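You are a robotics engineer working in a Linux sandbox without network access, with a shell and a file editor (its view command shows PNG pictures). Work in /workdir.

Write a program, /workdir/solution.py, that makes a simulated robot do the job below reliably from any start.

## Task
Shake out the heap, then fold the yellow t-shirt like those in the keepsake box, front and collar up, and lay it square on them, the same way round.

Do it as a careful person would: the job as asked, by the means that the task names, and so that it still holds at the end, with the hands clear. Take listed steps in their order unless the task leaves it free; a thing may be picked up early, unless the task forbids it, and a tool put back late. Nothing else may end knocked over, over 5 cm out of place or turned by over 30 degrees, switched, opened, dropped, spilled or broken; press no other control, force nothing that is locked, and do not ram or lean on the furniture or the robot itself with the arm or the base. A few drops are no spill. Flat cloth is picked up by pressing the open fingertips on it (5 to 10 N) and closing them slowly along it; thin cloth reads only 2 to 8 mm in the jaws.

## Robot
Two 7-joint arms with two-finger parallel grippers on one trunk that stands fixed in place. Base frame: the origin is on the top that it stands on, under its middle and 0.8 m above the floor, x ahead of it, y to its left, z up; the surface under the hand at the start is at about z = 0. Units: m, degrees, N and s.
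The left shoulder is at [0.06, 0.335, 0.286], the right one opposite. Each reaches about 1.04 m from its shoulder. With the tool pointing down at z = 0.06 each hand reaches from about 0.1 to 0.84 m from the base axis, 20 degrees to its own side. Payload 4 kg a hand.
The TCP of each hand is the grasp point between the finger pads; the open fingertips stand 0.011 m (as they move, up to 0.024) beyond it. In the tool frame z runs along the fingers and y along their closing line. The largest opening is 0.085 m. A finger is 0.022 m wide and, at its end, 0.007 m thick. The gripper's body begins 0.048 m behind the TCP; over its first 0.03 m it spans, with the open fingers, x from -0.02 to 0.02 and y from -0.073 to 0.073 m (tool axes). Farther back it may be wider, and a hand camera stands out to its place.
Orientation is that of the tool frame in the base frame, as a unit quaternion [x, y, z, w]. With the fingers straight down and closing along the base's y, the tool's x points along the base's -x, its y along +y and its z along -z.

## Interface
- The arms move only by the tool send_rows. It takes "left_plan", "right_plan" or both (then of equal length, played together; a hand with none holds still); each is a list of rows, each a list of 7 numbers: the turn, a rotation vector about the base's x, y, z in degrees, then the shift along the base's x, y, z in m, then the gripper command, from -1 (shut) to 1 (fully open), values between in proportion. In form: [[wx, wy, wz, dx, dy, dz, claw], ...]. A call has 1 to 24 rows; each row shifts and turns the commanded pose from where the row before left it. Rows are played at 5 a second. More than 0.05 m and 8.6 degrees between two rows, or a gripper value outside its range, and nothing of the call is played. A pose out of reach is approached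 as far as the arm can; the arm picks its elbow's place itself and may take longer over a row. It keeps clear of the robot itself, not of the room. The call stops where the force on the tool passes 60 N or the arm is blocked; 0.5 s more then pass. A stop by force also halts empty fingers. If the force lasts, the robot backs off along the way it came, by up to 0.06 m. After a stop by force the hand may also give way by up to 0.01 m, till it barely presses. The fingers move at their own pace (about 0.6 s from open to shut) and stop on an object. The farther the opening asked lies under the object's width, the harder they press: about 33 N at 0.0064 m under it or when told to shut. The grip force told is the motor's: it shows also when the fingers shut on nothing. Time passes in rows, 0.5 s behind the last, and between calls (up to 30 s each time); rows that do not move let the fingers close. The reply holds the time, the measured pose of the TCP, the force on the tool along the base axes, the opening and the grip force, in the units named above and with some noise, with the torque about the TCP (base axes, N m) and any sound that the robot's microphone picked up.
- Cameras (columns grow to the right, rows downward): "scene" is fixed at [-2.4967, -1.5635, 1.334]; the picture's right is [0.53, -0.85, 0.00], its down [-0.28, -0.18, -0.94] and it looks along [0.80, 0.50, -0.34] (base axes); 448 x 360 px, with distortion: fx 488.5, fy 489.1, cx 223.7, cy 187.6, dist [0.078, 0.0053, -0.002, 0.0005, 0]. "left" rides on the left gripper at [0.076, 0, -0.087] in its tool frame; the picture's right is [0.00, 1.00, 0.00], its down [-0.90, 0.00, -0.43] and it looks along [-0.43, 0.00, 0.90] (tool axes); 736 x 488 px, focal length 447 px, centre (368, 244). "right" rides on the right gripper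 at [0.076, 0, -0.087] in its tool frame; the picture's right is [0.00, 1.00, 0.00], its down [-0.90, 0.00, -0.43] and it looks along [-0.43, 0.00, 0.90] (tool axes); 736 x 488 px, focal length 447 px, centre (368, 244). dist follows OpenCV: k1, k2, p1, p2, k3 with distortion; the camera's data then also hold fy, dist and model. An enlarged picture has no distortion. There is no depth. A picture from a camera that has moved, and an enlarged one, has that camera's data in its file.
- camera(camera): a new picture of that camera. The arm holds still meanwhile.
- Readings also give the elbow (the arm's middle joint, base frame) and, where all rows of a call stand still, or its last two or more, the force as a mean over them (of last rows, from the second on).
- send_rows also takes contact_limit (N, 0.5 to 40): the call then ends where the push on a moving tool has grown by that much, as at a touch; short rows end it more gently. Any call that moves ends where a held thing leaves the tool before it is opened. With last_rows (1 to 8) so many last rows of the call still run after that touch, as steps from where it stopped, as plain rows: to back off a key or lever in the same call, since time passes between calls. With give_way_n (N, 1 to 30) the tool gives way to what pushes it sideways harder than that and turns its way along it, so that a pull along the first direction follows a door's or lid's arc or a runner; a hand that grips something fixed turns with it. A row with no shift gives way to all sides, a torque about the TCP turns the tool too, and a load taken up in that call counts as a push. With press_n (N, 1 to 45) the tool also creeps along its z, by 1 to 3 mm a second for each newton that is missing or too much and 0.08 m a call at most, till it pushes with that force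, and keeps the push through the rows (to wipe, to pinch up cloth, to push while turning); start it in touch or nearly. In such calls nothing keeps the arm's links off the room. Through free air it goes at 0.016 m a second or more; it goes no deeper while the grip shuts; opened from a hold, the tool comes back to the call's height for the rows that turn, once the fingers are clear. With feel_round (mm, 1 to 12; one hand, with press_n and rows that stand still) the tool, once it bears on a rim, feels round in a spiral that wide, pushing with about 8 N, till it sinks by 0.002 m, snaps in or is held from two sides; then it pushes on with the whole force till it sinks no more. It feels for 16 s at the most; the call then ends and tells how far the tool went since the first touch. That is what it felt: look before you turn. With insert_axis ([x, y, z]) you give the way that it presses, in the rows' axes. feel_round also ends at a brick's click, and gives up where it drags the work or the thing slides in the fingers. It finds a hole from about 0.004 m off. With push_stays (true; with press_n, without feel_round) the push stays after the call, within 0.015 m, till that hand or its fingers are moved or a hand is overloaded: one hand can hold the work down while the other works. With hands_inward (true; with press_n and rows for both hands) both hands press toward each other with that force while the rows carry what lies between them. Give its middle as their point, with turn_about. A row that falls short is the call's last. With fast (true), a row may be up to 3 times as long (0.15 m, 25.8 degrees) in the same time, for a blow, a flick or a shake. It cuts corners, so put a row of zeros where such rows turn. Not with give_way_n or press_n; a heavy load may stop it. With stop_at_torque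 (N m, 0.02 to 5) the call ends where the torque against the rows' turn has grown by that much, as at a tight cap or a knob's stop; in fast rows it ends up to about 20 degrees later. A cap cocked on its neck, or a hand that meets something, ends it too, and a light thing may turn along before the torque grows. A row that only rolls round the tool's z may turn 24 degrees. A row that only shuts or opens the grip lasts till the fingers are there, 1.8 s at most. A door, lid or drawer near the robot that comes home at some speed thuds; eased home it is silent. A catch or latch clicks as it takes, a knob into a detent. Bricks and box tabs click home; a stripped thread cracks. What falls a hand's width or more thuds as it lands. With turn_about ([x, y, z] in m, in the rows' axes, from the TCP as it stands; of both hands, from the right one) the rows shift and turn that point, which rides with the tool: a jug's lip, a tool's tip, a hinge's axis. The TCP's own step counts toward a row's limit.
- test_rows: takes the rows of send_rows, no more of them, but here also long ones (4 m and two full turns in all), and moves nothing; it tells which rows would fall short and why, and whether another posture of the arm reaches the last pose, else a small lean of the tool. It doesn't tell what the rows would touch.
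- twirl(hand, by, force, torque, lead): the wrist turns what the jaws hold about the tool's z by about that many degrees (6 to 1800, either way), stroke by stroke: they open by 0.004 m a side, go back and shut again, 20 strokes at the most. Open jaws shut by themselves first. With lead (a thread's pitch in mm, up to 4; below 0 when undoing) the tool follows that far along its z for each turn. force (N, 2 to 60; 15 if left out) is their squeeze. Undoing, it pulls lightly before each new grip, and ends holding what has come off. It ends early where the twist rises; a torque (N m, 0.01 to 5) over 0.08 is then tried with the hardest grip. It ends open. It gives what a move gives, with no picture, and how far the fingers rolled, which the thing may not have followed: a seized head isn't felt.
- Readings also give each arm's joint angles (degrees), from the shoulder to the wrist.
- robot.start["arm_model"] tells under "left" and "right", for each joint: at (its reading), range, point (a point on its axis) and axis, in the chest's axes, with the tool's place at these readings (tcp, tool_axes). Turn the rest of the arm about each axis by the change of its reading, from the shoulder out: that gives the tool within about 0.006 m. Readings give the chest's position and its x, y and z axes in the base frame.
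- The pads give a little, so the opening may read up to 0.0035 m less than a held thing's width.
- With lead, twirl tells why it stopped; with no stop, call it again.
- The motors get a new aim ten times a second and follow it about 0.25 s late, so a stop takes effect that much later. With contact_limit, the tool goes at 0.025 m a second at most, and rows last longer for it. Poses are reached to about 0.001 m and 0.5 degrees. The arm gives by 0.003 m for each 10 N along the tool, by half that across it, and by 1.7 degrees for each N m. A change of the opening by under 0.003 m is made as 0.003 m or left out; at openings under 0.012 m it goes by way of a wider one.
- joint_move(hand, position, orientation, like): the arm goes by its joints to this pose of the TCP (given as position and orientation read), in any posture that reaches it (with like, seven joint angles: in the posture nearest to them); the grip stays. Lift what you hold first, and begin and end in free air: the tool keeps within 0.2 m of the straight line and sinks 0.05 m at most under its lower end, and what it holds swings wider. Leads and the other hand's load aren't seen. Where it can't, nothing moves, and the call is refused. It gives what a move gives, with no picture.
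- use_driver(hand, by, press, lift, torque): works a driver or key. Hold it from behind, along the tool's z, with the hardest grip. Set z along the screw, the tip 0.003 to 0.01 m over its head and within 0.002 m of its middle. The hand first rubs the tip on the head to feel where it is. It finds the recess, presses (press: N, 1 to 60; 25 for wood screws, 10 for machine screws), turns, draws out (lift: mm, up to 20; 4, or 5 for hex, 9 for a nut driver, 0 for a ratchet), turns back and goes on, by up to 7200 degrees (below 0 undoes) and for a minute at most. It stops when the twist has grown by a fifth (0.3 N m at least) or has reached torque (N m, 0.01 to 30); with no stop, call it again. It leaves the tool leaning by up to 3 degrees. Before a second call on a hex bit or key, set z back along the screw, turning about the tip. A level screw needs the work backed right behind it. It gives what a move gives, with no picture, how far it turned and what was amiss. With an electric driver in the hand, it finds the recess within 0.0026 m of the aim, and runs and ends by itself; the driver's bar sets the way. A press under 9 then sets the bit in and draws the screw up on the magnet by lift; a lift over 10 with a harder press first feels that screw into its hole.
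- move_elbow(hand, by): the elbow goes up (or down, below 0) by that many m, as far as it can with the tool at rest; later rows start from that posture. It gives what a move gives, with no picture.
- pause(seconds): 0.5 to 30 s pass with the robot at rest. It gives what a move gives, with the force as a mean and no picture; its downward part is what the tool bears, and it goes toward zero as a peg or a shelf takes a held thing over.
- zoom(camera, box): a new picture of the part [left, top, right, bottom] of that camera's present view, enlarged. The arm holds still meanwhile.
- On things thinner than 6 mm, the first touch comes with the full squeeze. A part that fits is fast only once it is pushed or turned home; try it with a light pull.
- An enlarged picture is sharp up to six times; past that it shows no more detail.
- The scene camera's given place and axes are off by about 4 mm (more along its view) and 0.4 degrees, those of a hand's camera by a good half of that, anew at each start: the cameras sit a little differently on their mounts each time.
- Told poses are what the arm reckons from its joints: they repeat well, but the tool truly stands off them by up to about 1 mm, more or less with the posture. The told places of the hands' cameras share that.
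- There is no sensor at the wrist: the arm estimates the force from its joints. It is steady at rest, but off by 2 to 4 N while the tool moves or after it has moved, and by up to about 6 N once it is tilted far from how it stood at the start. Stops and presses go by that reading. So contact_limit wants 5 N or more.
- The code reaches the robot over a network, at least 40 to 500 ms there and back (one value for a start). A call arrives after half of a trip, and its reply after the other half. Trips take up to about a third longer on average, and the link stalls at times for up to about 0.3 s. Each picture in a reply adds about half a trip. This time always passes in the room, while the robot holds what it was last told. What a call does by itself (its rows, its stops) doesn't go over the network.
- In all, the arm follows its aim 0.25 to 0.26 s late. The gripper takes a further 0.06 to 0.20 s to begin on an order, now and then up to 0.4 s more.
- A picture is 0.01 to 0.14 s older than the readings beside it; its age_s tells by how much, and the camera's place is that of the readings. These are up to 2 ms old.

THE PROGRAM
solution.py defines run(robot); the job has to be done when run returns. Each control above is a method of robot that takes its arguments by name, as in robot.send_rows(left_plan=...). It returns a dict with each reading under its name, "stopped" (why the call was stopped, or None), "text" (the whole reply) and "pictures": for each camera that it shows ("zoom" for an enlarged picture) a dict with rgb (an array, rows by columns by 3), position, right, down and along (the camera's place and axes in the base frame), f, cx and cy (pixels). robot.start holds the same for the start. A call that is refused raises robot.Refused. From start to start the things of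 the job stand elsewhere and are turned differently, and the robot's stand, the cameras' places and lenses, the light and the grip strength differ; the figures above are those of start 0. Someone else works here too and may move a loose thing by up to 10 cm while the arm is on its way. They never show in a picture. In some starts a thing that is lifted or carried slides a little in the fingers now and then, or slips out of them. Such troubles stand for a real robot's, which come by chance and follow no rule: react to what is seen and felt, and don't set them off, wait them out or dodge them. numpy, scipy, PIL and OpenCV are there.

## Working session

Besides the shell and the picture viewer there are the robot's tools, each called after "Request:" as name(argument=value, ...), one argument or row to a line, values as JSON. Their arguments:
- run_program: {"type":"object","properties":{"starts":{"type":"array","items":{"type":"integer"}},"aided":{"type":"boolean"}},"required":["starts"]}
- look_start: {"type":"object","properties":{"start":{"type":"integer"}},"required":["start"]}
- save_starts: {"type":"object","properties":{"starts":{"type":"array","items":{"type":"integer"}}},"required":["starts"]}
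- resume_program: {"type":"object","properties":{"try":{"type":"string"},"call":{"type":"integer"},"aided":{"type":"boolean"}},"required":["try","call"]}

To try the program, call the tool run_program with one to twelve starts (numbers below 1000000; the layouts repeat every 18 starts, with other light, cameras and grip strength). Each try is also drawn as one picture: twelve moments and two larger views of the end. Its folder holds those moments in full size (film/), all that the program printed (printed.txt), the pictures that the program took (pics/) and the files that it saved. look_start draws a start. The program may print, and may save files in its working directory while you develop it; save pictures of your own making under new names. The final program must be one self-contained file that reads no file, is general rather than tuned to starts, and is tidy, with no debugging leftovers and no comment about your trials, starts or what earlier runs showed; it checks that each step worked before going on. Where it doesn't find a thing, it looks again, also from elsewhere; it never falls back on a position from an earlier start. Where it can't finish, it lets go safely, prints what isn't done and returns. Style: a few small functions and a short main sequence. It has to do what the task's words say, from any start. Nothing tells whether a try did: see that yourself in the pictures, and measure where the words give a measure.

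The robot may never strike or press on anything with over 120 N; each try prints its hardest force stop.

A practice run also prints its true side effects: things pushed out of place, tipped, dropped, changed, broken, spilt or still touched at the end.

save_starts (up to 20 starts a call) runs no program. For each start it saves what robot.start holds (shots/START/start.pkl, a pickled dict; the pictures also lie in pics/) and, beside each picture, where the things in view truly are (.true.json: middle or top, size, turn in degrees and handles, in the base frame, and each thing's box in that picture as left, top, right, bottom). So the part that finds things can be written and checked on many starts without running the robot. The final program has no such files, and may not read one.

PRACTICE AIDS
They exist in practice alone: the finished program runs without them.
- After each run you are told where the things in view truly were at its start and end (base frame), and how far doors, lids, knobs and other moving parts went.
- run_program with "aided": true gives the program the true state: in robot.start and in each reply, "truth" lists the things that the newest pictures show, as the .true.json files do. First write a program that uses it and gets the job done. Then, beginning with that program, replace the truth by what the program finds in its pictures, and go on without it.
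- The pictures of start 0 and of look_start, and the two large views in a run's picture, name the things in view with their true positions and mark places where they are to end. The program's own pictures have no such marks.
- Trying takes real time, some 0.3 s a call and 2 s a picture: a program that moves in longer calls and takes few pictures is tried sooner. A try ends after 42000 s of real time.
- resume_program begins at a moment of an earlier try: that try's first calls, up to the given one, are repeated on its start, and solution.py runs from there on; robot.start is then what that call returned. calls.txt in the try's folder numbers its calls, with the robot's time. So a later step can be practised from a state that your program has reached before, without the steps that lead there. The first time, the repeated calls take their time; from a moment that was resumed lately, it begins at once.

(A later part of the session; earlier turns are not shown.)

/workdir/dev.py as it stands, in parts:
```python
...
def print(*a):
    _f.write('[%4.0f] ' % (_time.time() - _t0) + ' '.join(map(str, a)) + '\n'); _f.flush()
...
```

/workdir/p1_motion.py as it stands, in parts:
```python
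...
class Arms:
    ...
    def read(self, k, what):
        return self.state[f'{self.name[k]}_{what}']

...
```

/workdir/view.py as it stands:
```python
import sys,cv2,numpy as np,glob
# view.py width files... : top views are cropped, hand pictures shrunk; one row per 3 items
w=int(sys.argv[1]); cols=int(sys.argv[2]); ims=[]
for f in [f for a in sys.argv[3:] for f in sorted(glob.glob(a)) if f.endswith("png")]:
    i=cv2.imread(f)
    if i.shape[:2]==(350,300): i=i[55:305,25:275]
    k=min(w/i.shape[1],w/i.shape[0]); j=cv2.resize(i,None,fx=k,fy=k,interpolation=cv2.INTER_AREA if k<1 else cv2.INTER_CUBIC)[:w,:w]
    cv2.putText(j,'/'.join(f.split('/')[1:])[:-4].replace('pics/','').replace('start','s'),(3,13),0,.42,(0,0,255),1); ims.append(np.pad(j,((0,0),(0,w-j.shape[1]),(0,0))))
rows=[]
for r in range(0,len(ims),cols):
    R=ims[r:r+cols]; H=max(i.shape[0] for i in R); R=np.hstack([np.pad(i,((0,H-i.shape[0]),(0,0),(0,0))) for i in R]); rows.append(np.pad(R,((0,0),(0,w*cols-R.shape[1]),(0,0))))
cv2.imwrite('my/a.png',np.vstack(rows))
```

Request:
run_program(
  starts=[16,11,3,10,14],
)

```text
start 16: the program ran to its end; ended at 170 s after 85 calls; force stops 0; side effects: none; picture: runs/025_start16/film.png
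truly, at the start (base frame, m): small yellow t-shirt middle [0.14, 0.136, 0.023], its own corners (two of the hem, then the upper outer ends) [[0.231, 0.124, 0.002], [0.185, 0.203, 0.015], [0.118, 0.238, 0.011], [0.139, 0.028, 0.001]], the middle of its top edge [0.051, 0.204, 0.015], 24% lying open; label printer z key middle [0.484, 0.65, 0.029], slid to -0.0 (shut 0.0, open 0.003); label printer print key middle [0.484, 0.597, 0.029], slid to -0.0 (shut 0.0, open 0.003); label printer y key middle [0.484, 0.673, 0.029], slid to -0.0 (shut 0.0, open 0.003); label printer r key middle [0.511, 0.628, 0.029], slid to -0.0 (shut 0.0, open 0.003); label printer q key middle [0.511, 0.65, 0.029], slid to -0.0 (shut 0.0, open 0.003); label printer x key middle [0.484, 0.695, 0.029], slid to -0.0 (shut 0.0, open 0.003); label printer p key middle [0.511, 0.673, 0.029], slid to -0.0 (shut 0.0, open 0.003); label printer w key middle [0.484, 0.718, 0.029], slid to -0.0 (shut 0.0, open 0.003); label printer o key middle [0.511, 0.695, 0.029], slid to -0.0 (shut 0.0, open 0.003); label printer i key middle [0.538, 0.628, 0.029], slid to -0.0 (shut 0.0, open 0.003); rubber stamp middle [0.42, 0.51, 0.039], turned 90.0 degrees; label printer h key middle [0.538, 0.65, 0.029], slid to -0.0 (shut 0.0, open 0.003); label printer delete key middle [0.538, 0.597, 0.029], slid to -0.0 (shut 0.0, open 0.003); label printer g key middle [0.538, 0.673, 0.029], slid to -0.0 (shut 0.0, open 0.003); label printer n key middle [0.511, 0.718, 0.029], slid to -0.0 (shut 0.0, open 0.003)
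truly, at the end (base frame, m): small yellow t-shirt middle [0.14, 0.136, 0.023], its own corners (two of the hem, then the upper outer ends) [[0.231, 0.124, 0.002], [0.185, 0.203, 0.015], [0.118, 0.238, 0.011], [0.139, 0.028, 0.001]], the middle of its top edge [0.051, 0.204, 0.015], 24% lying open; booklet middle [0.3, -0.36, 0.003], turned -97.0 degrees; booklet middle [0.3, -0.36, 0.001], turned -86.0 degrees; rubber stamp middle [0.42, 0.51, 0.039], turned 90.0 degrees; loan card middle [0.28, 0.5, 0.001], turned -180.0 degrees; embossing press lever middle [0.676, 0.16, 0.118], turned to -0.0 degrees (shut 0.0, open 48.0); box tag middle [0.3, -0.51, 0.001], turned -86.0 degrees; booklet stapler lever middle [0.67, -0.08, 0.102], turned to -0.0 degrees (shut 0.0, open 48.0); eyelet press middle [0.648, -0.32, 0.05], turned -90.0 degrees; embossing press middle [0.648, 0.16, 0.036], turned -90.0 degrees; shavings drawer middle [0.564, -0.5, 0.028], slid to 0.0 (shut 0.0, open 0.052); pencil sharpener middle [0.6, -0.5, 0.063], turned -90.0 degrees; hole punch lever middle [0.688, 0.42, 0.114], turned to -0.0 degrees (shut 0.0, open 48.0); booklet stapler middle [0.648, -0.08, 0.034], turned -90.0 degrees; box tag middle [0.3, -0.585, 0.001], turned -95.0 degrees; hole punch middle [0.648, 0.42, 0.034], turned -90.0 degrees
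truly, parts that move: label printer z key slides from 0 (shut) to 3 (open) mm: -0 at the start, -0 to -0 on the way, -0 at the end; label printer print key slides from 0 (shut) to 3 (open) mm: -0 at the start, -0 to -0 on the way, -0 at the end; label printer y key slides from 0 (shut) to 3 (open) mm: -0 at the start, -0 to -0 on the way, -0 at the end; label printer r key slides from 0 (shut) to 3 (open) mm: -0 at the start, -0 to -0 on the way, -0 at the end; label printer q key slides from 0 (shut) to 3 (open) mm: -0 at the start, -0 to -0 on the way, -0 at the end; label printer x key slides from 0 (shut) to 3 (open) mm: -0 at the start, -0 to -0 on the way, -0 at the end; label printer p key slides from 0 (shut) to 3 (open) mm: -0 at the start, -0 to -0 on the way, -0 at the end; label printer w key slides from 0 (shut) to 3 (open) mm: -0 at the start, -0 to -0 on the way, -0 at the end

start 11: the program ran to its end; ended at 188 s after 94 calls; force stops 0; side effects: none; picture: runs/025_start11/film.png
truly, at the start (base frame, m): small yellow t-shirt middle [-0.037, -0.163, 0.023], its own corners (two of the hem, then the upper outer ends) [[-0.114, -0.21, 0.002], [-0.029, -0.243, 0.015], [0.044, -0.229, 0.011], [-0.102, -0.078, 0.001]], the middle of its top edge [0.076, -0.16, 0.015], 24% lying open
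truly, at the end (base frame, m): small yellow t-shirt middle [-0.037, -0.163, 0.023], its own corners (two of the hem, then the upper outer ends) [[-0.114, -0.21, 0.002], [-0.029, -0.243, 0.015], [0.044, -0.229, 0.011], [-0.102, -0.078, 0.001]], the middle of its top edge [0.076, -0.16, 0.015], 24% lying open; eyelet press lever middle [-0.543, 0.32, 0.13], turned to -0.0 degrees (shut 0.0, open 48.0); staple strip middle [-0.36, 0.24, 0.003], turned -90.0 degrees; staple strip middle [-0.39, 0.24, 0.003], turned -90.0 degrees; embossing press lever middle [-0.576, -0.16, 0.118], turned to -0.0 degrees (shut 0.0, open 48.0); booklet middle [-0.2, 0.36, 0.003], turned 83.0 degrees; booklet middle [-0.2, 0.36, 0.001], turned 94.0 degrees; booklet stapler lever middle [-0.57, 0.08, 0.102], turned to -0.0 degrees (shut 0.0, open 48.0); eyelet press middle [-0.547, 0.32, 0.05], turned 90.0 degrees; embossing press middle [-0.548, -0.16, 0.036], turned 90.0 degrees; hole punch lever middle [-0.588, -0.42, 0.114], turned to -0.0 degrees (shut 0.0, open 48.0); rubber stamp middle [-0.32, -0.51, 0.039], turned -90.0 degrees; pencil sharpener middle [-0.5, 0.5, 0.063], turned 90.0 degrees; booklet stapler middle [-0.547, 0.08, 0.034], turned 90.0 degrees; hole punch middle [-0.548, -0.42, 0.034], turned 90.0 degrees; ball of twine middle [-0.665, 0.21, 0.035], turned -90.0 degrees
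truly, parts that move: embossing press lever turns from 0 (shut) to 48 (open) degrees: -0 at the start, -0 to -0 on the way, -0 at the end; hole punch lever turns from 0 (shut) to 48 (open) degrees: -0 at the start, -0 to -0 on the way, -0 at the end; booklet stapler lever turns from 0 (shut) to 48 (open) degrees: -0 at the start, -0 to -0 on the way, -0 at the end; eyelet press lever turns from 0 (shut) to 48 (open) degrees: -0 at the start, -0 to -0 on the way, -0 at the end; label printer print key slides from 0 (shut) to 3 (open) mm: -0 at the start, -0 to -0 on the way, -0 at the end; tape lid turns from 0 (shut) to 105 (open) degrees: -0 at the start, -0 to -0 on the way, -0 at the end

start 3: the program ran to its end; ended at 193 s after 94 calls; force stops 0; side effects: none; picture: runs/025_start3/film.png
truly, at the start (base frame, m): small yellow t-shirt middle [-0.009, -0.164, 0.023], its own corners (two of the hem, then the upper outer ends) [[-0.083, -0.218, 0.002], [0.005, -0.244, 0.015], [0.077, -0.223, 0.011], [-0.081, -0.085, 0.001]], the middle of its top edge [0.103, -0.153, 0.015], 24% lying open
truly, at the end (base frame, m): small yellow t-shirt middle [-0.009, -0.164, 0.023], its own corners (two of the hem, then the upper outer ends) [[-0.083, -0.218, 0.002], [0.005, -0.244, 0.015], [0.077, -0.223, 0.011], [-0.081, -0.085, 0.001]], the middle of its top edge [0.103, -0.153, 0.015], 24% lying open; eyelet press lever middle [-0.543, 0.32, 0.13], turned to -0.0 degrees (shut 0.0, open 48.0); staple strip middle [-0.36, 0.24, 0.003], turned -90.0 degrees; staple strip middle [-0.39, 0.24, 0.003], turned -90.0 degrees; embossing press lever middle [-0.576, -0.16, 0.118], turned to -0.0 degrees (shut 0.0, open 48.0); booklet middle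 [-0.2, 0.36, 0.003], turned 83.0 degrees; booklet stapler lever middle [-0.57, 0.08, 0.102], turned to -0.0 degrees (shut 0.0, open 48.0); eyelet press middle [-0.547, 0.32, 0.05], turned 90.0 degrees; embossing press middle [-0.548, -0.16, 0.036], turned 90.0 degrees; hole punch lever middle [-0.588, -0.42, 0.114], turned to -0.0 degrees (shut 0.0, open 48.0); rubber stamp middle [-0.32, -0.51, 0.039], turned -90.0 degrees; booklet stapler middle [-0.547, 0.08, 0.034], turned 90.0 degrees; pencil sharpener middle [-0.5, 0.5, 0.063], turned 90.0 degrees; staple tray middle [-0.608, 0.151, 0.022], slid to 0.0 (shut 0.0, open 0.048); shavings drawer middle [-0.463, 0.5, 0.028], slid to 0.0 (shut 0.0, open 0.052); hole punch middle [-0.548, -0.42, 0.034], turned 90.0 degrees
truly, parts that move: embossing press lever turns from 0 (shut) to 48 (open) degrees: -0 at the start, -0 to -0 on the way, -0 at the end; hole punch lever turns from 0 (shut) to 48 (open) degrees: -0 at the start, -0 to -0 on the way, -0 at the end; booklet stapler lever turns from 0 (shut) to 48 (open) degrees: -0 at the start, -0 to -0 on the way, -0 at the end; eyelet press lever turns from 0 (shut) to 48 (open) degrees: -0 at the start, -0 to -0 on the way, -0 at the end; staple tray slides from 0 (shut) to 48 (open) mm: 0 at the start, 0 to 0 on the way, 0 at the end; shavings drawer slides from 0 (shut) to 52 (open) mm: 0 at the start, 0 to 0 on the way, 0 at the end; sharpener crank turns from 0 (shut) to 360 (open) degrees: 0 at the start, 0 to 0 on the way, 0 at the end

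start 10: the program ran to its end; ended at 162 s after 85 calls; force stops 0; side effects: none; picture: runs/025_start10/film.png
truly, at the start (base frame, m): small yellow t-shirt middle [0.077, 0.163, 0.023], its own corners (two of the hem, then the upper outer ends) [[0.16, 0.2, 0.002], [0.079, 0.243, 0.015], [0.004, 0.238, 0.011], [0.131, 0.07, 0.001]], the middle of its top edge [-0.035, 0.174, 0.015], 24% lying open; hole punch lever middle [0.638, 0.47, 0.114], turned to -0.0 degrees (shut 0.0, open 48.0); tape lid middle [0.555, 0.684, 0.053], turned to -0.0 degrees (shut 0.0, open 105.0); label printer delete key middle [0.488, 0.647, 0.029], slid to -0.0 (shut 0.0, open 0.003); label printer print key middle [0.434, 0.647, 0.029], slid to -0.0 (shut 0.0, open 0.003); label printer i key middle [0.488, 0.678, 0.029], slid to -0.0 (shut 0.0, open 0.003); label printer r key middle [0.461, 0.678, 0.029], slid to -0.0 (shut 0.0, open 0.003); hole punch middle [0.597, 0.47, 0.034], turned -90.0 degrees; label printer h key middle [0.488, 0.701, 0.029], slid to -0.0 (shut 0.0, open 0.003); label printer q key middle [0.461, 0.701, 0.029], slid to -0.0 (shut 0.0, open 0.003); label printer z key middle [0.434, 0.701, 0.029], slid to -0.0 (shut 0.0, open 0.003); label printer g key middle [0.488, 0.723, 0.029], slid to -0.0 (shut 0.0, open 0.003); label printer p key middle [0.461, 0.723, 0.029], slid to -0.0 (shut 0.0, open 0.003); label printer y key middle [0.434, 0.723, 0.029], slid to -0.0 (shut 0.0, open 0.003); label printer f key middle [0.488, 0.746, 0.029], slid to -0.0 (shut 0.0, open 0.003); label printer o key middle [0.461, 0.746, 0.029], slid to -0.0 (shut 0.0, open 0.003)
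truly, at the end (base frame, m): small yellow t-shirt middle [0.077, 0.163, 0.023], its own corners (two of the hem, then the upper outer ends) [[0.16, 0.2, 0.002], [0.079, 0.243, 0.015], [0.004, 0.238, 0.011], [0.131, 0.07, 0.001]], the middle of its top edge [-0.035, 0.174, 0.015], 24% lying open; staple strip middle [0.41, -0.19, 0.003], turned 90.0 degrees; booklet middle [0.25, -0.31, 0.003], turned -97.0 degrees; booklet middle [0.25, -0.31, 0.001], turned -86.0 degrees; eyelet press lever middle [0.594, -0.27, 0.13], turned to -0.0 degrees (shut 0.0, open 48.0); embossing press lever middle [0.626, 0.21, 0.118], turned to -0.0 degrees (shut 0.0, open 48.0); box tag middle [0.25, -0.46, 0.001], turned -86.0 degrees; pencil sharpener middle [0.55, -0.45, 0.063], turned -90.0 degrees; shavings drawer middle [0.514, -0.45, 0.028], slid to 0.0 (shut 0.0, open 0.052); eyelet press middle [0.598, -0.27, 0.05], turned -90.0 degrees; embossing press middle [0.597, 0.21, 0.036], turned -90.0 degrees; sharpener crank middle [0.55, -0.509, 0.122], turned to 0.0 degrees (shut 0.0, open 360.0); booklet stapler lever middle [0.62, -0.03, 0.102], turned to -0.0 degrees (shut 0.0, open 48.0); hole punch lever middle [0.638, 0.47, 0.114], turned to -0.0 degrees (shut 0.0, open 48.0); box tag middle [0.25, -0.535, 0.001], turned -95.0 degrees; booklet stapler middle [0.598, -0.03, 0.034], turned -90.0 degrees
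truly, parts that move: hole punch lever turns from 0 (shut) to 48 (open) degrees: -0 at the start, -0 to -0 on the way, -0 at the end; tape lid turns from 0 (shut) to 105 (open) degrees: -0 at the start, -0 to -0 on the way, -0 at the end; label printer delete key slides from 0 (shut) to 3 (open) mm: -0 at the start, -0 to -0 on the way, -0 at the end; label printer print key slides from 0 (shut) to 3 (open) mm: -0 at the start, -0 to -0 on the way, -0 at the end; label printer i key slides from 0 (shut) to 3 (open) mm: -0 at the start, -0 to -0 on the way, -0 at the end; label printer r key slides from 0 (shut) to 3 (open) mm: -0 at the start, -0 to -0 on the way, -0 at the end; label printer h key slides from 0 (shut) to 3 (open) mm: -0 at the start, -0 to -0 on the way, -0 at the end; label printer q key slides from 0 (shut) to 3 (open) mm: -0 at the start, -0 to -0 on the way, -0 at the end

start 14: the program ran to its end; ended at 203 s after 94 calls; force stops 0; side effects: none; picture: runs/025_start14/film.png
truly, at the start (base frame, m): small yellow t-shirt middle [0.054, -0.177, 0.023], its own corners (two of the hem, then the upper outer ends) [[-0.032, -0.209, 0.002], [0.046, -0.257, 0.015], [0.121, -0.257, 0.011], [0.006, -0.081, 0.001]], the middle of its top edge [0.165, -0.196, 0.015], 24% lying open
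truly, at the end (base frame, m): small yellow t-shirt middle [0.054, -0.177, 0.023], its own corners (two of the hem, then the upper outer ends) [[-0.032, -0.209, 0.002], [0.046, -0.257, 0.015], [0.121, -0.257, 0.011], [0.006, -0.081, 0.001]], the middle of its top edge [0.165, -0.196, 0.015], 24% lying open; eyelet press lever middle [-0.543, 0.27, 0.13], turned to -0.0 degrees (shut 0.0, open 48.0); staple strip middle [-0.36, 0.19, 0.003], turned -90.0 degrees; staple strip middle [-0.39, 0.19, 0.003], turned -90.0 degrees; embossing press lever middle [-0.576, -0.21, 0.118], turned to -0.0 degrees (shut 0.0, open 48.0); booklet middle [-0.2, 0.31, 0.003], turned 83.0 degrees; booklet middle [-0.2, 0.31, 0.001], turned 94.0 degrees; eyelet press middle [-0.548, 0.27, 0.05], turned 90.0 degrees; embossing press middle [-0.548, -0.21, 0.036], turned 90.0 degrees; pencil sharpener middle [-0.5, 0.45, 0.063], turned 90.0 degrees; booklet stapler lever middle [-0.57, 0.03, 0.102], turned to -0.0 degrees (shut 0.0, open 48.0); hole punch lever middle [-0.588, -0.47, 0.114], turned to -0.0 degrees (shut 0.0, open 48.0); box tag middle [-0.2, 0.46, 0.001], turned 94.0 degrees; staple tray middle [-0.608, 0.101, 0.022], slid to 0.0 (shut 0.0, open 0.048); booklet stapler middle [-0.548, 0.03, 0.034], turned 90.0 degrees; rubber stamp middle [-0.32, -0.56, 0.039], turned -90.0 degrees
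truly, parts that move: embossing press lever turns from 0 (shut) to 48 (open) degrees: -0 at the start, -0 to -0 on the way, -0 at the end; booklet stapler lever turns from 0 (shut) to 48 (open) degrees: -0 at the start, -0 to -0 on the way, -0 at the end; hole punch lever turns from 0 (shut) to 48 (open) degrees: -0 at the start, -0 to -0 on the way, -0 at the end; eyelet press lever turns from 0 (shut) to 48 (open) degrees: -0 at the start, -0 to -0 on the way, -0 at the end; label printer print key slides from 0 (shut) to 3 (open) mm: -0 at the start, -0 to -0 on the way, -0 at the end; label printer delete key slides from 0 (shut) to 3 (open) mm: -0 at the start, -0 to -0 on the way, -0 at the end; label printer r key slides from 0 (shut) to 3 (open) mm: -0 at the start, -0 to -0 on the way, -0 at the end; label printer z key slides from 0 (shut) to 3 (open) mm: -0 at the start, -0 to -0 on the way, -0 at the end
```

```bash
cd /workdir && for s in 16 10 11 14; do echo == $s; grep -A1 FAILED runs/025_start$s/log.txt | grep -v '^--' | sed -e 's/F\[[^]]*\] //g' -e 's/gap[0-9.]* //g' -e 's/array//g' -e 's/  */ /g' | cut -c1-420; done; ls runs/025_start16/pics runs/025_start11/pics | grep png | tr '\n' ' '
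```

```text
== 16
== 10
== 11
== 14
000_left.png 000_right.png 000_scene.png 007_left.png 008_right.png 028_left.png 034_right.png 036_right.png 065_left.png 117_right.png 000_left.png 000_right.png 000_scene.png 007_left.png 008_right.png 015_right.png 021_left.png 023_left.png 052_right.png 106_left.png 
```

```bash
cd /workdir && cat > lg.sh <<'E'
#!/bin/bash
sed -e 's/F\[[^]]*\] //g' -e 's/array//g' -e 's/^\[ */[/' -e 's/  */ /g' -e 's/\[ /[/g' -e 's/ \]/]/g' -e 's/, /,/g' -e 's/\([[ -]\)0\./\1./g' "$@"
E
chmod +x lg.sh; sed -n '/HEM/,$p' runs/025_start11/log.txt | grep -v PINCH | ./lg.sh | sed -e 's/gap[0-9.]* //g' -e 's/^\[[0-9]*\] _p3:[0-9]* //' | cut -c1-200; python3 view.py 480 3 runs/025_start16/pics/0{07,08,15,21}*.png runs/025_start3/pics/0{07,08,28,34}*.png runs/025_start10/pics/02[1]*.png
```

```text
[61] HEM
t 80.8 +1:[.199 .17 .14][0 -10 0] q[102,49,-85,115,48,80,-28] -1:[.197 -.128 .14][0 -10 0] q[-8,-24,-142,112,-9,57,50]
t 82.1 +1:[.137 .141 .064][0 -10 0] q[94,55,-80,127,60,71,-30] -1:[.136 -.08 .064][0 -10 0] q[-22,-31,-144,120,-15,41,66]
t 85.1 +1:[.19 .147 .13][0 -10 0] q[99,50,-84,115,50,79,-24] -1:[.19 -.086 .13][0 -10 0] q[-15,-27,-143,110,-10,55,56]
t 87.3 +1:[.3 .147 .38][0 -10 0] q[122,34,-72,64,33,113,-3] -1:[.3 -.087 .38][0 -10 0] q[-14,-27,-144,58,-8,106,46]
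t 92.2 +1:[.435 .146 .36][0 0 0] q[141,37,-46,49,26,102,5] -1:[.436 -.086 .361][0 0 0] q[-17,-38,-148,42,-20,104,38]
t 93.3 +1:[.405 .147 .32][0 0 0] q[134,33,-48,65,24,91,4] -1:[.404 -.087 .32][0 0 0] q[-14,-33,-145,59,-18,93,43]
t 96.1 +1:[.266 .147 .2][0 0 0] q[112,22,-51,105,19,62,9] -1:[.265 -.086 .2][0 0 0] q[-11,-22,-141,100,-15,63,55]
t 98.1 +1:[.12 .147 .065][0 -10 0] q[112,29,-40,130,35,42,1] -1:[.12 -.087 .065][0 -10 0] q[-22,-30,-142,123,-16,39,70]
t 99.0 +1:[.09 .146 .065][0 -15 0] q[114,29,-38,131,37,46,0] -1:[.091 -.086 .066][0 -15 0] q[-20,-32,-140,124,-11,40,66]
t 100.5 +1:[.09 .146 .066][0 -15 0] q[114,29,-38,131,36,46,0] -1:[.091 -.086 .066][0 -15 0] q[-20,-32,-140,124,-11,40,66]
t 102.1 +1:[.09 .146 .067][0 -15 0] q[114,29,-38,131,36,46,0] -1:[.091 -.086 .068][0 -15 0] q[-20,-31,-140,124,-10,40,66]
t 102.9 +1:[.09 .146 .067][0 -15 0] q[114,29,-38,131,36,46,0] -1:[.091 -.087 .069][0 -15 0] q[-20,-31,-140,124,-10,41,66]
t 103.9 +1:[.094 .146 .081][0 -15 0] q[112,27,-40,129,34,49,3] -1:[.094 -.085 .081][0 -15 0] q[-18,-30,-138,122,-9,43,65]
t 104.9 +1:[.098 .147 .103][0 -15 0] q[110,24,-43,127,30,52,7] -1:[.099 -.087 .104][0 -15 0] q[-16,-27,-136,121,-7,47,63]
t 106.3 +1:[.111 .147 .182][0 -15 0] q[104,15,-48,118,20,67,17] -1:[.112 -.086 .183][0 -15 0] q[-9,-19,-132,112,-2,63,58]
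t 107.8 +1:[.111 .147 .182][0 -15 0] q[104,15,-48,118,20,67,16] -1:[.112 -.086 .183][0 -15 0] q[-10,-20,-132,112,-2,63,58]
t 111.6 +1:[.24 .46 .23][0 0 0] q[152,15,-63,109,15,66,-40] -1:[.26 .049 .487][90 0 25] q[-1,-22,-111,58,-10,90,-28]
t 115.7 +1:[.339 .238 .239][0 0 0] q[128,26,-56,95,22,72,-9] -1:[.34 -.241 .24][0 0 0] q[14,-20,-138,94,-14,71,31]
[94] HALF
t 119.0 +1:[.282 .182 .141][-90 0 0] q[133,23,-30,112,14,50,-81] -1:[.282 -.138 .139][90 0 0] q[9,-32,-120,108,-33,59,-25]
t 120.4 +1:[.258 .157 .009][-90 0 0] q[137,37,-19,122,27,25,-88] -1:[.258 -.097 .011][90 0 0] q[-8,-45,-134,115,-49,42,-4]
t 122.7 +1:[.279 .16 .027][-90 0 0] q[138,36,-21,118,25,30,-88] -1:[.278 -.099 .027][90 0 0] q[-6,-44,-132,112,-47,46,-9]
t 124.7 +1:[.328 .159 .1][-90 0 0] q[137,32,-27,106,19,47,-83] -1:[.328 -.101 .099][90 0 0] q[0,-42,-126,100,-39,60,-22]
t 126.2 +1:[.377 .16 .215][-90 0 0] q[140,28,-29,86,15,70,-82] -1:[.377 -.099 .215][90 0 0] q[2,-38,-122,81,-32,79,-33]
t 128.3 +1:[.399 .289 .215][-90 0 0] q[154,27,-31,88,15,68,-98] -1:[.399 .029 .216][90 0 0] q[-18,-48,-126,59,-37,88,-28]
t 130.0 +1:[.398 .29 .197][-90 0 0] q[154,28,-31,90,15,66,-98] -1:[.397 .031 .197][90 0 0] q[-18,-49,-126,61,-38,86,-27]
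t 131.8 +1:[.374 .29 .162][-90 0 0] q[154,28,-30,98,16,58,-100] -1:[.373 .03 .162][90 0 0] q[-17,-48,-127,70,-37,79,-23]
t 133.4 +1:[.277 .29 .052][-90 0 0] q[155,30,-25,124,24,31,-107] -1:[.278 .031 .052][90 0 0] q[-21,-49,-131,94,-43,58,-5]
t 134.5 +1:[.244 .289 .024][-90 0 0] q[156,31,-20,131,28,22,-110] -1:[.243 .03 .022][90 0 0] q[-24,-50,-132,100,-46,52,2]
t 135.3 +1:[.228 .29 .01][-90 0 0] q[160,32,-16,135,31,16,-113] -1:[.228 .03 .01][90 0 0] q[-25,-50,-133,102,-48,50,5]
t 136.2 +1:[.228 .289 .011][-90 0 0] q[160,32,-16,135,30,17,-113] -1:[.228 .031 .012][90 0 0] q[-25,-50,-133,102,-48,50,4]
t 137.1 +1:[.228 .29 .011][-90 0 0] q[160,32,-16,135,30,16,-113] -1:[.227 .03 .012][90 0 0] q[-25,-50,-133,102,-48,50,5]
t 138.0 +1:[.228 .29 .014][-90 0 0] q[159,31,-16,135,30,17,-113] -1:[.228 .03 .012][90 0 0] q[-25,-50,-133,102,-48,50,5]
t 139.0 +1:[.228 .291 .026][-90 1 0] q[157,29,-19,135,28,19,-111] -1:[.228 .03 .026][90 0 0] q[-24,-49,-132,102,-46,52,4]
t 140.0 +1:[.228 .29 .05][-90 0 0] q[153,26,-24,133,25,25,-108] -1:[.227 .031 .049][90 0 0] q[-23,-47,-129,100,-44,55,2]
t 141.4 +1:[.227 .29 .129][-90 0 0] q[142,14,-35,127,12,42,-95] -1:[.227 .031 .13][90 0 0] q[-20,-40,-124,96,-36,64,-4]
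t 144.8 +1:[.34 .241 .24][0 0 0] q[128,26,-56,94,22,72,-9] -1:[.341 -.24 .239][0 0 0] q[13,-20,-140,94,-14,70,30]
[119] PILE
t 147.4 +1:[.254 .126 .14][0 8 0] q[101,26,-56,118,27,43,8] -1:[.357 -.018 .14][0 -8 0] q[-18,-45,-144,74,-19,74,53]
t 149.7 +1:[.217 .077 .01][0 8 0] q[107,40,-34,125,47,21,1] -1:[.363 .077 .011][0 -8 0] q[-29,-61,-148,64,-24,67,58]
t 152.5 +1:[.214 .089 .027][0 8 0] q[106,37,-38,126,45,23,2] -1:[.365 .088 .027][0 -8 0] q[-30,-61,-148,60,-23,70,58]
t 155.3 +1:[.216 .107 .33][0 8 0] q[68,10,-78,96,6,76,34] -1:[.368 .105 .329][0 -19 23] q[-20,-50,-135,35,-3,99,50]
t 157.5 +1:[.134 .28 .385][0 8 0] q[77,-35,-30,104,-25,103,70] -1:[.286 .277 .386][0 -10 59] q[-4,-54,-93,76,-29,40,71]
t 159.3 +1:[.054 .479 .385][0 8 0] q[118,-51,-25,104,-28,116,30] -1:[.205 .476 .383][0 -16 73] q[-29,-65,-100,64,-34,21,71]
t 161.5 +1:[-.004 .56 .381][1 8 0] q[135,-54,-34,99,-34,118,3] -1:[.149 .56 .382][1 -28 70] q[-47,-73,-93,34,-30,40,62]
t 163.0 +1:[-.103 .508 .36][1 8 0] q[161,-58,-27,106,-26,118,-12] -1:[.051 .507 .361][1 -40 64] q[-41,-72,-92,55,-26,34,72]
t 164.1 +1:[-.104 .529 .329][1 8 0] q[158,-61,-31,109,-30,116,-12] -1:[.05 .529 .329][1 -38 66] q[-42,-76,-93,54,-28,30,69]
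t 166.3 +1:[-.105 .667 .189][1 8 0] q[151,-70,-60,111,-55,101,-27] -1:[.047 .665 .188][1 -26 81] q[-62,-98,-74,27,-34,20,32]
t 167.3 +1:[-.106 .644 .185][1 8 0] q[153,-70,-58,115,-54,100,-26] -1:[.046 .643 .186][1 -28 77] q[-58,-96,-81,34,-35,20,42]
t 168.3 +1:[-.105 .609 .155][1 8 0] q[156,-72,-58,124,-53,97,-22] -1:[.049 .607 .155][1 -31 69] q[-53,-93,-89,41,-34,23,52]
t 170.6 +1:[-.103 .543 .09][1 15 0] q[166,-83,-58,137,-55,92,-21] -1:[.048 .544 .089][1 -33 52] q[-50,-89,-100,44,-34,35,64]
t 171.7 +1:[-.104 .517 .07][1 27 0] q[175,-100,-53,137,-54,99,-29] -1:[.05 .517 .07][1 -34 43] q[-51,-87,-103,39,-33,46,67]
t 172.6 +1:[-.102 .507 .065][1 30 1] q[175,-108,-48,137,-52,106,-28] -1:[.05 .507 .065][1 -33 40] q[-52,-86,-104,37,-33,50,69]
t 173.9 +1:[-.103 .506 .066][1 30 1] q[175,-108,-48,137,-52,106,-28] -1:[.05 .506 .065][1 -33 40] q[-52,-86,-105,38,-33,50,69]
t 174.8 +1:[-.104 .507 .067][1 30 1] q[175,-108,-48,137,-52,106,-28] -1:[.051 .505 .066][1 -33 40] q[-52,-86,-105,38,-33,50,70]
t 175.6 +1:[-.104 .507 .067][1 30 1] q[175,-108,-48,137,-52,106,-28] -1:[.051 .505 .066][1 -33 40] q[-52,-86,-105,38,-33,50,70]
t 176.5 +1:[-.109 .507 .08][1 30 1] q[176,-106,-46,136,-50,106,-28] -1:[.056 .498 .076][1 -33 40] q[-51,-85,-105,40,-33,50,70]
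t 177.5 +1:[-.12 .506 .1][1 30 1] q[175,-105,-42,133,-47,108,-28] -1:[.068 .486 .091][1 -33 40] q[-48,-83,-104,43,-33,50,71]
t 178.9 +1:[-.142 .506 .175][1 30 1] q[176,-96,-36,124,-38,110,-28] -1:[.09 .458 .155][1 -33 40] q[-44,-77,-103,47,-31,53,74]
t 181.9 +1:[-.084 .6 .318][0 26 0] q[157,-72,-37,103,-38,108,-23] -1:[.2 .151 .249][0 0 30] q[-5,-36,-103,99,-36,45,90]
t 184.4 +1:[.18 .479 .36][0 0 0] q[117,-19,-68,95,-17,93,-4] -1:[.2 .151 .249][0 0 30] q[-5,-37,-102,99,-37,45,90]
t 187.7 +1:[.34 .241 .241][0 0 0] q[30,-29,-111,94,-28,76,44] -1:[.339 -.24 .24][0 0 0] q[34,-37,-97,94,-37,83,53]
```

View /workdir/my/a.png

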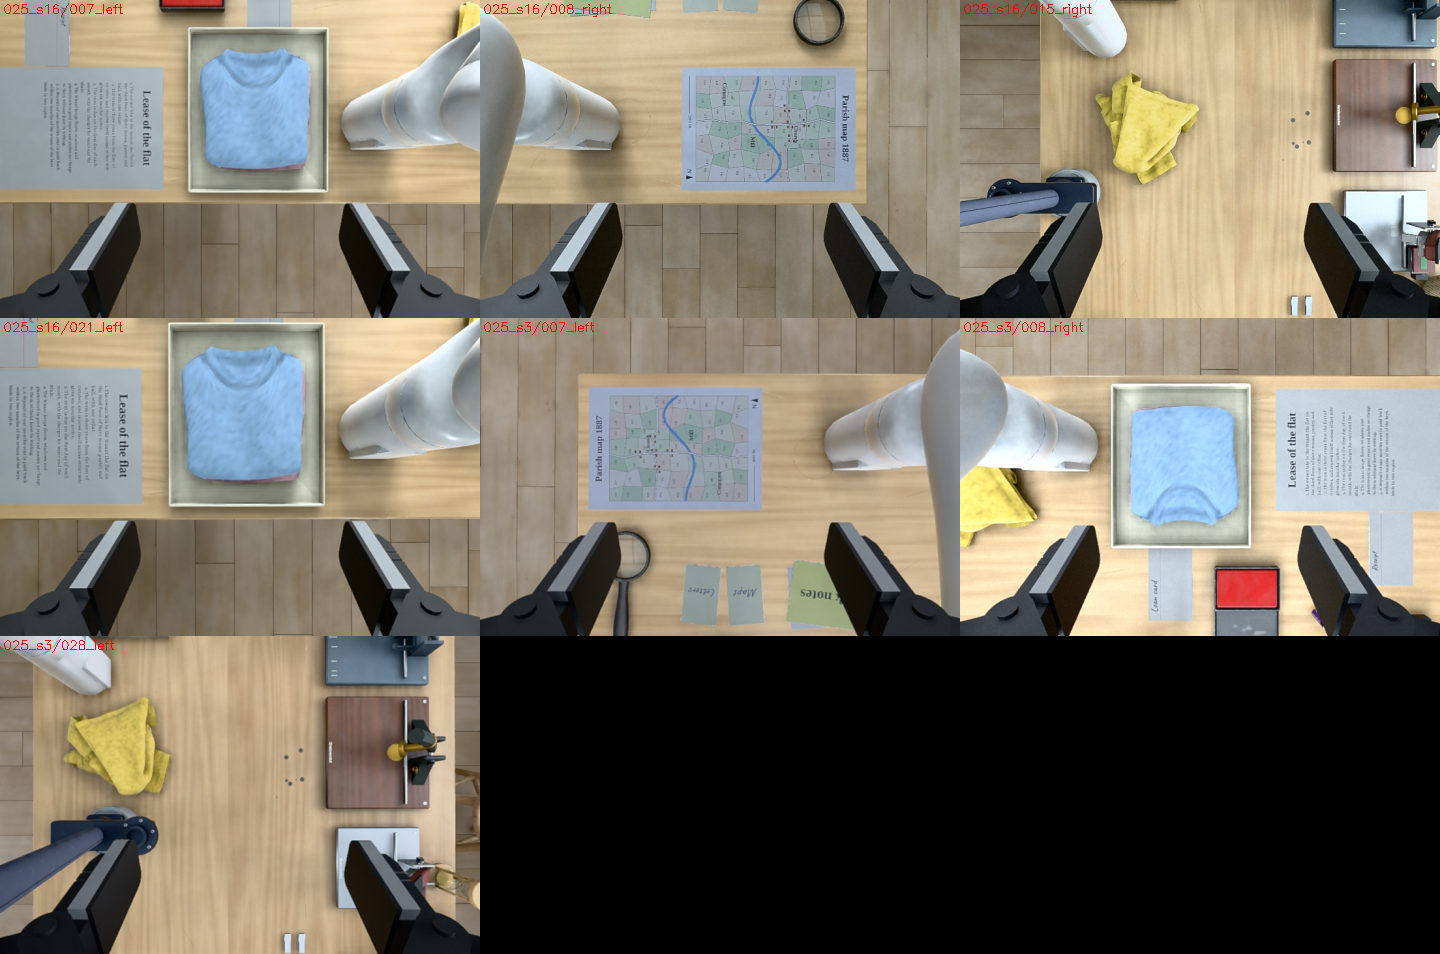

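```bash
cd /workdir && cat > off2.py <<'E'
import json,glob,sys
exec(open('/workdir/p1_motion.py').read()+open('/workdir/p2_vision.py').read())
np.set_printoptions(precision=3, suppress=True, linewidth=200)
def fam(f):
    import re
    return -1 if int(re.search(r'start(\d+)',f).group(1))%18 in (1,2,3,7,11,14,15) else 1
def load(f,ahead=None):
    ahead=ahead or fam(f)
    j=json.load(open(f[:-4]+'.json')); p=dict(j); p['rgb']=cv2.imread(f)[...,::-1].copy(); M=np.array([ahead,ahead,1.])
    for k in ('position','right','down','along'): p[k]=M*np.array(j[k])
    return p
def overviews(pat):
    return [f for f in sorted(glob.glob(pat+'/pics/*.png')) if 'scene' not in f and 'zoom' not in f and json.load(open(f[:-4]+'.json'))['position'][2]>.58 and json.load(open(f[:-4]+'.json'))['along'][2]<-.97]
E
python3 - <<'E'
exec(open('/workdir/off2.py').read())
fs=[overviews(r)[0] for r in sorted(glob.glob('runs/025*')+glob.glob('runs/008*')+glob.glob('runs/007*')) if overviews(r)]
for f in fs:
    i=cv2.GaussianBlur(cv2.imread(f)[...,::-1].astype(np.float32),(0,0),1.2); R,G,B=i.transpose(2,0,1); y=(2*G-R-B)/(i.max(2)+8)
    h=cv2.cvtColor(i/255,cv2.COLOR_RGB2HSV)
    c=y[60:400,150:560]; t=np.median(c); top=np.percentile(c,97); m=(y>(t+top)/2)&(h[...,0]<68)
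    n,lab,st,_=cv2.connectedComponentsWithStats(m.astype(np.uint8)); m=cv2.erode((lab==1+st[1:,4].argmax()).astype(np.uint8),np.ones((5,5)))>0
    ring=(cv2.dilate(m.astype(np.uint8),np.ones((41,41)))>0)&~(cv2.dilate(m.astype(np.uint8),np.ones((11,11)))>0)
    print(f[5:18],'table',np.percentile(y[ring],[50,99]),'cloth',np.percentile(y[m],[1,50]),'hsv',np.median(h[m],0),np.median(h[ring],0))
for f in sorted(glob.glob('runs/025*/pics/00[78]*.png')):
    i=cv2.GaussianBlur(cv2.imread(f)[...,::-1].astype(np.float32),(0,0),1.2); h=cv2.cvtColor(i/255,cv2.COLOR_RGB2HSV)
    m=(h[...,0]>170)&(h[...,0]<260)&(h[...,1]>.08); n,lab,st,_=cv2.connectedComponentsWithStats(cv2.erode(m.astype(np.uint8),np.ones((3,3))))
    print(f[9:], [(int(st[j,4]),np.percentile(h[lab==j][:,:2],[10,50,90],axis=0).T.round(2).tolist()) for j in range(1,n) if st[j,4]>8000])
E
```

```text
008_start15/p table [0.018 0.03 ] cloth [0.259 0.305] hsv [45.785  0.601  0.865] [31.56   0.361  0.786]
008_start2/pi table [-0.003  0.025] cloth [0.191 0.275] hsv [43.459  0.635  0.822] [29.74   0.411  0.733]
008_start8/pi table [0.008 0.035] cloth [0.217 0.3  ] hsv [44.967  0.626  0.757] [30.603  0.399  0.691]
008_start9/pi table [0.029 0.043] cloth [0.261 0.326] hsv [46.867  0.6    0.851] [32.62   0.345  0.787]
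025_start10/p table [0.072 0.324] cloth [0.196 0.286] hsv [45.32   0.58   0.908] [34.867  0.449  0.804]
025_start11/p table [0.009 0.03 ] cloth [0.228 0.295] hsv [45.467  0.591  0.842] [30.72   0.377  0.673]
025_start14/p table [0.021 0.054] cloth [0.151 0.282] hsv [43.971  0.624  0.875] [31.41   0.462  0.642]
025_start16/p table [0.089 0.108] cloth [0.283 0.371] hsv [52.153  0.518  0.908] [38.936  0.314  0.757]
025_start3/pi table [0.05  0.062] cloth [0.282 0.349] hsv [49.834  0.546  0.803] [35.016  0.317  0.65 ]
start10/pics/007_left.png [(27078, [[206.78, 207.41, 208.03], [0.29, 0.31, 0.32]])]
start10/pics/008_right.png []
start11/pics/007_left.png [(23254, [[178.9, 231.76, 238.75], [0.09, 0.14, 0.15]])]
start11/pics/008_right.png [(26990, [[212.98, 213.67, 214.29], [0.31, 0.32, 0.33]])]
start14/pics/007_left.png []
start14/pics/008_right.png [(26583, [[209.37, 210.29, 211.0], [0.25, 0.26, 0.27]])]
start16/pics/007_left.png [(27607, [[208.71, 209.43, 209.92], [0.37, 0.38, 0.39]]), (44114, [[199.31, 200.56, 201.94], [0.09, 0.09, 0.1]]), (11205, [[200.72, 203.52, 205.25], [0.1, 0.14, 0.16]]), (10776, [[203.21, 205.07, 207.28], [0.1, 0.11, 0.12]])]
start16/pics/008_right.png [(46930, [[182.09, 212.94, 216.28], [0.1, 0.16, 0.21]]), (11191, [[203.04, 205.14, 207.46], [0.13, 0.14, 0.15]]), (10866, [[201.28, 204.64, 207.33], [0.12, 0.16, 0.19]])]
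start3/pics/007_left.png [(42060, [[186.6, 216.55, 221.25], [0.12, 0.15, 0.2]]), (10820, [[212.97, 216.25, 218.68], [0.1, 0.21, 0.28]]), (10142, [[212.99, 216.04, 218.41], [0.11, 0.22, 0.28]])]
start3/pics/008_right.png [(45058, [[205.57, 207.02, 208.46], [0.11, 0.12, 0.12]]), (27533, [[203.92, 207.59, 210.28], [0.33, 0.36, 0.4]]), (16766, [[207.83, 210.47, 215.37], [0.1, 0.12, 0.27]]), (9782, [[208.61, 212.26, 215.91], [0.11, 0.18, 0.21]])]
```

```bash
cd /workdir && python3 - <<'E'
exec(open('/workdir/off2.py').read())
o=[]
for r in ('025_start10','025_start14'):
    f=overviews('runs/'+r)[0]; b=cv2.imread(f); i=cv2.GaussianBlur(b[...,::-1].astype(np.float32),(0,0),1.2); R,G,B=i.transpose(2,0,1); y=(2*G-R-B)/(i.max(2)+8)
    o.append(np.hstack([b,cv2.applyColorMap(np.clip(y*600,0,255).astype(np.uint8),cv2.COLORMAP_JET)]))
cv2.imwrite('my/a.png',cv2.resize(np.vstack(o),None,fx=.8,fy=.8,interpolation=cv2.INTER_AREA))
E
```

```text
(no output)
```

View /workdir/my/a.png

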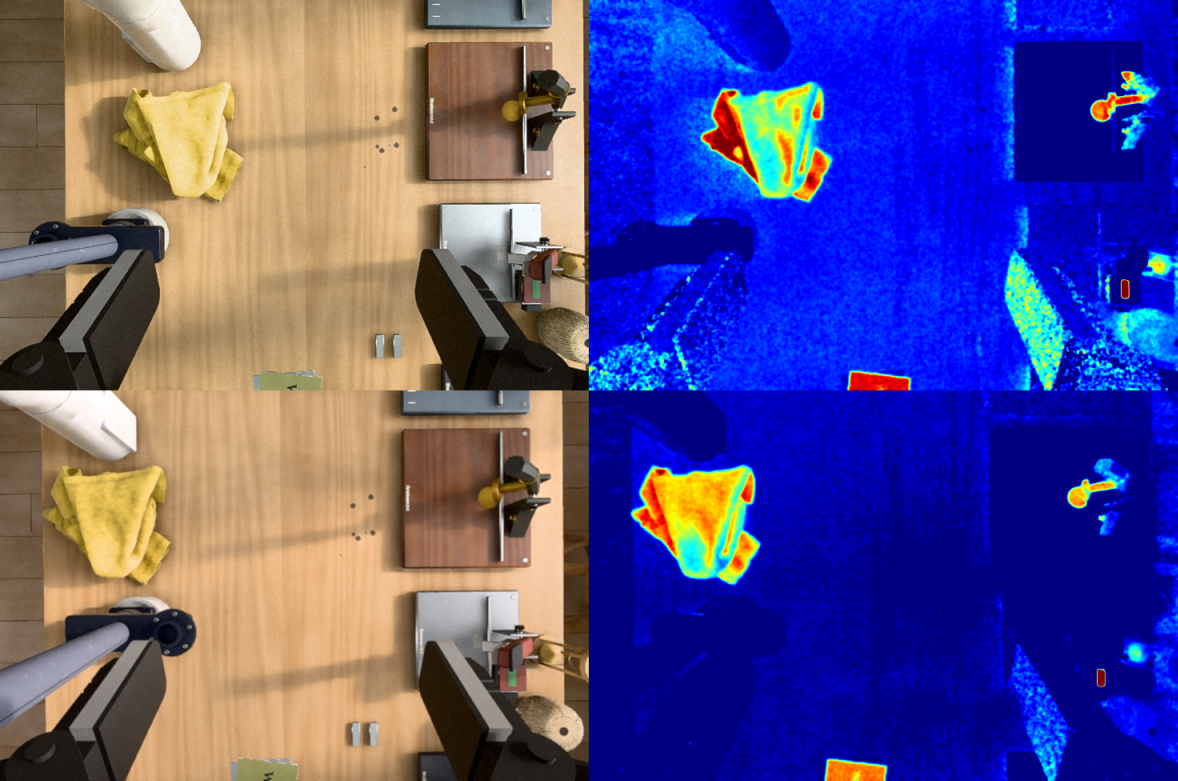

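```bash
cd /workdir && python3 - <<'E'
exec(open('/workdir/off2.py').read())
o=[]
for r in ('025_start10','025_start14','025_start16'):
    f=overviews('runs/'+r)[0]; b=cv2.imread(f); i=cv2.GaussianBlur(b[...,::-1].astype(np.float32),(0,0),1.2); R,G,B=i.transpose(2,0,1); y=(2*G-R-B)
    h=cv2.cvtColor(i/255,cv2.COLOR_RGB2HSV); h0=np.median(h[60:400,150:560,0]); y0=np.median(y[60:400,150:560]/i[60:400,150:560].max(2))
    J=lambda a:cv2.applyColorMap(np.clip(a,0,255).astype(np.uint8),cv2.COLORMAP_JET)[50:350,50:600]
    o.append(np.hstack([J((y-y0*i.max(2))*4),J((h[...,0]-h0)*16)]))
cv2.imwrite('my/a.png',np.vstack(o))
E
```

```text
(no output)
```

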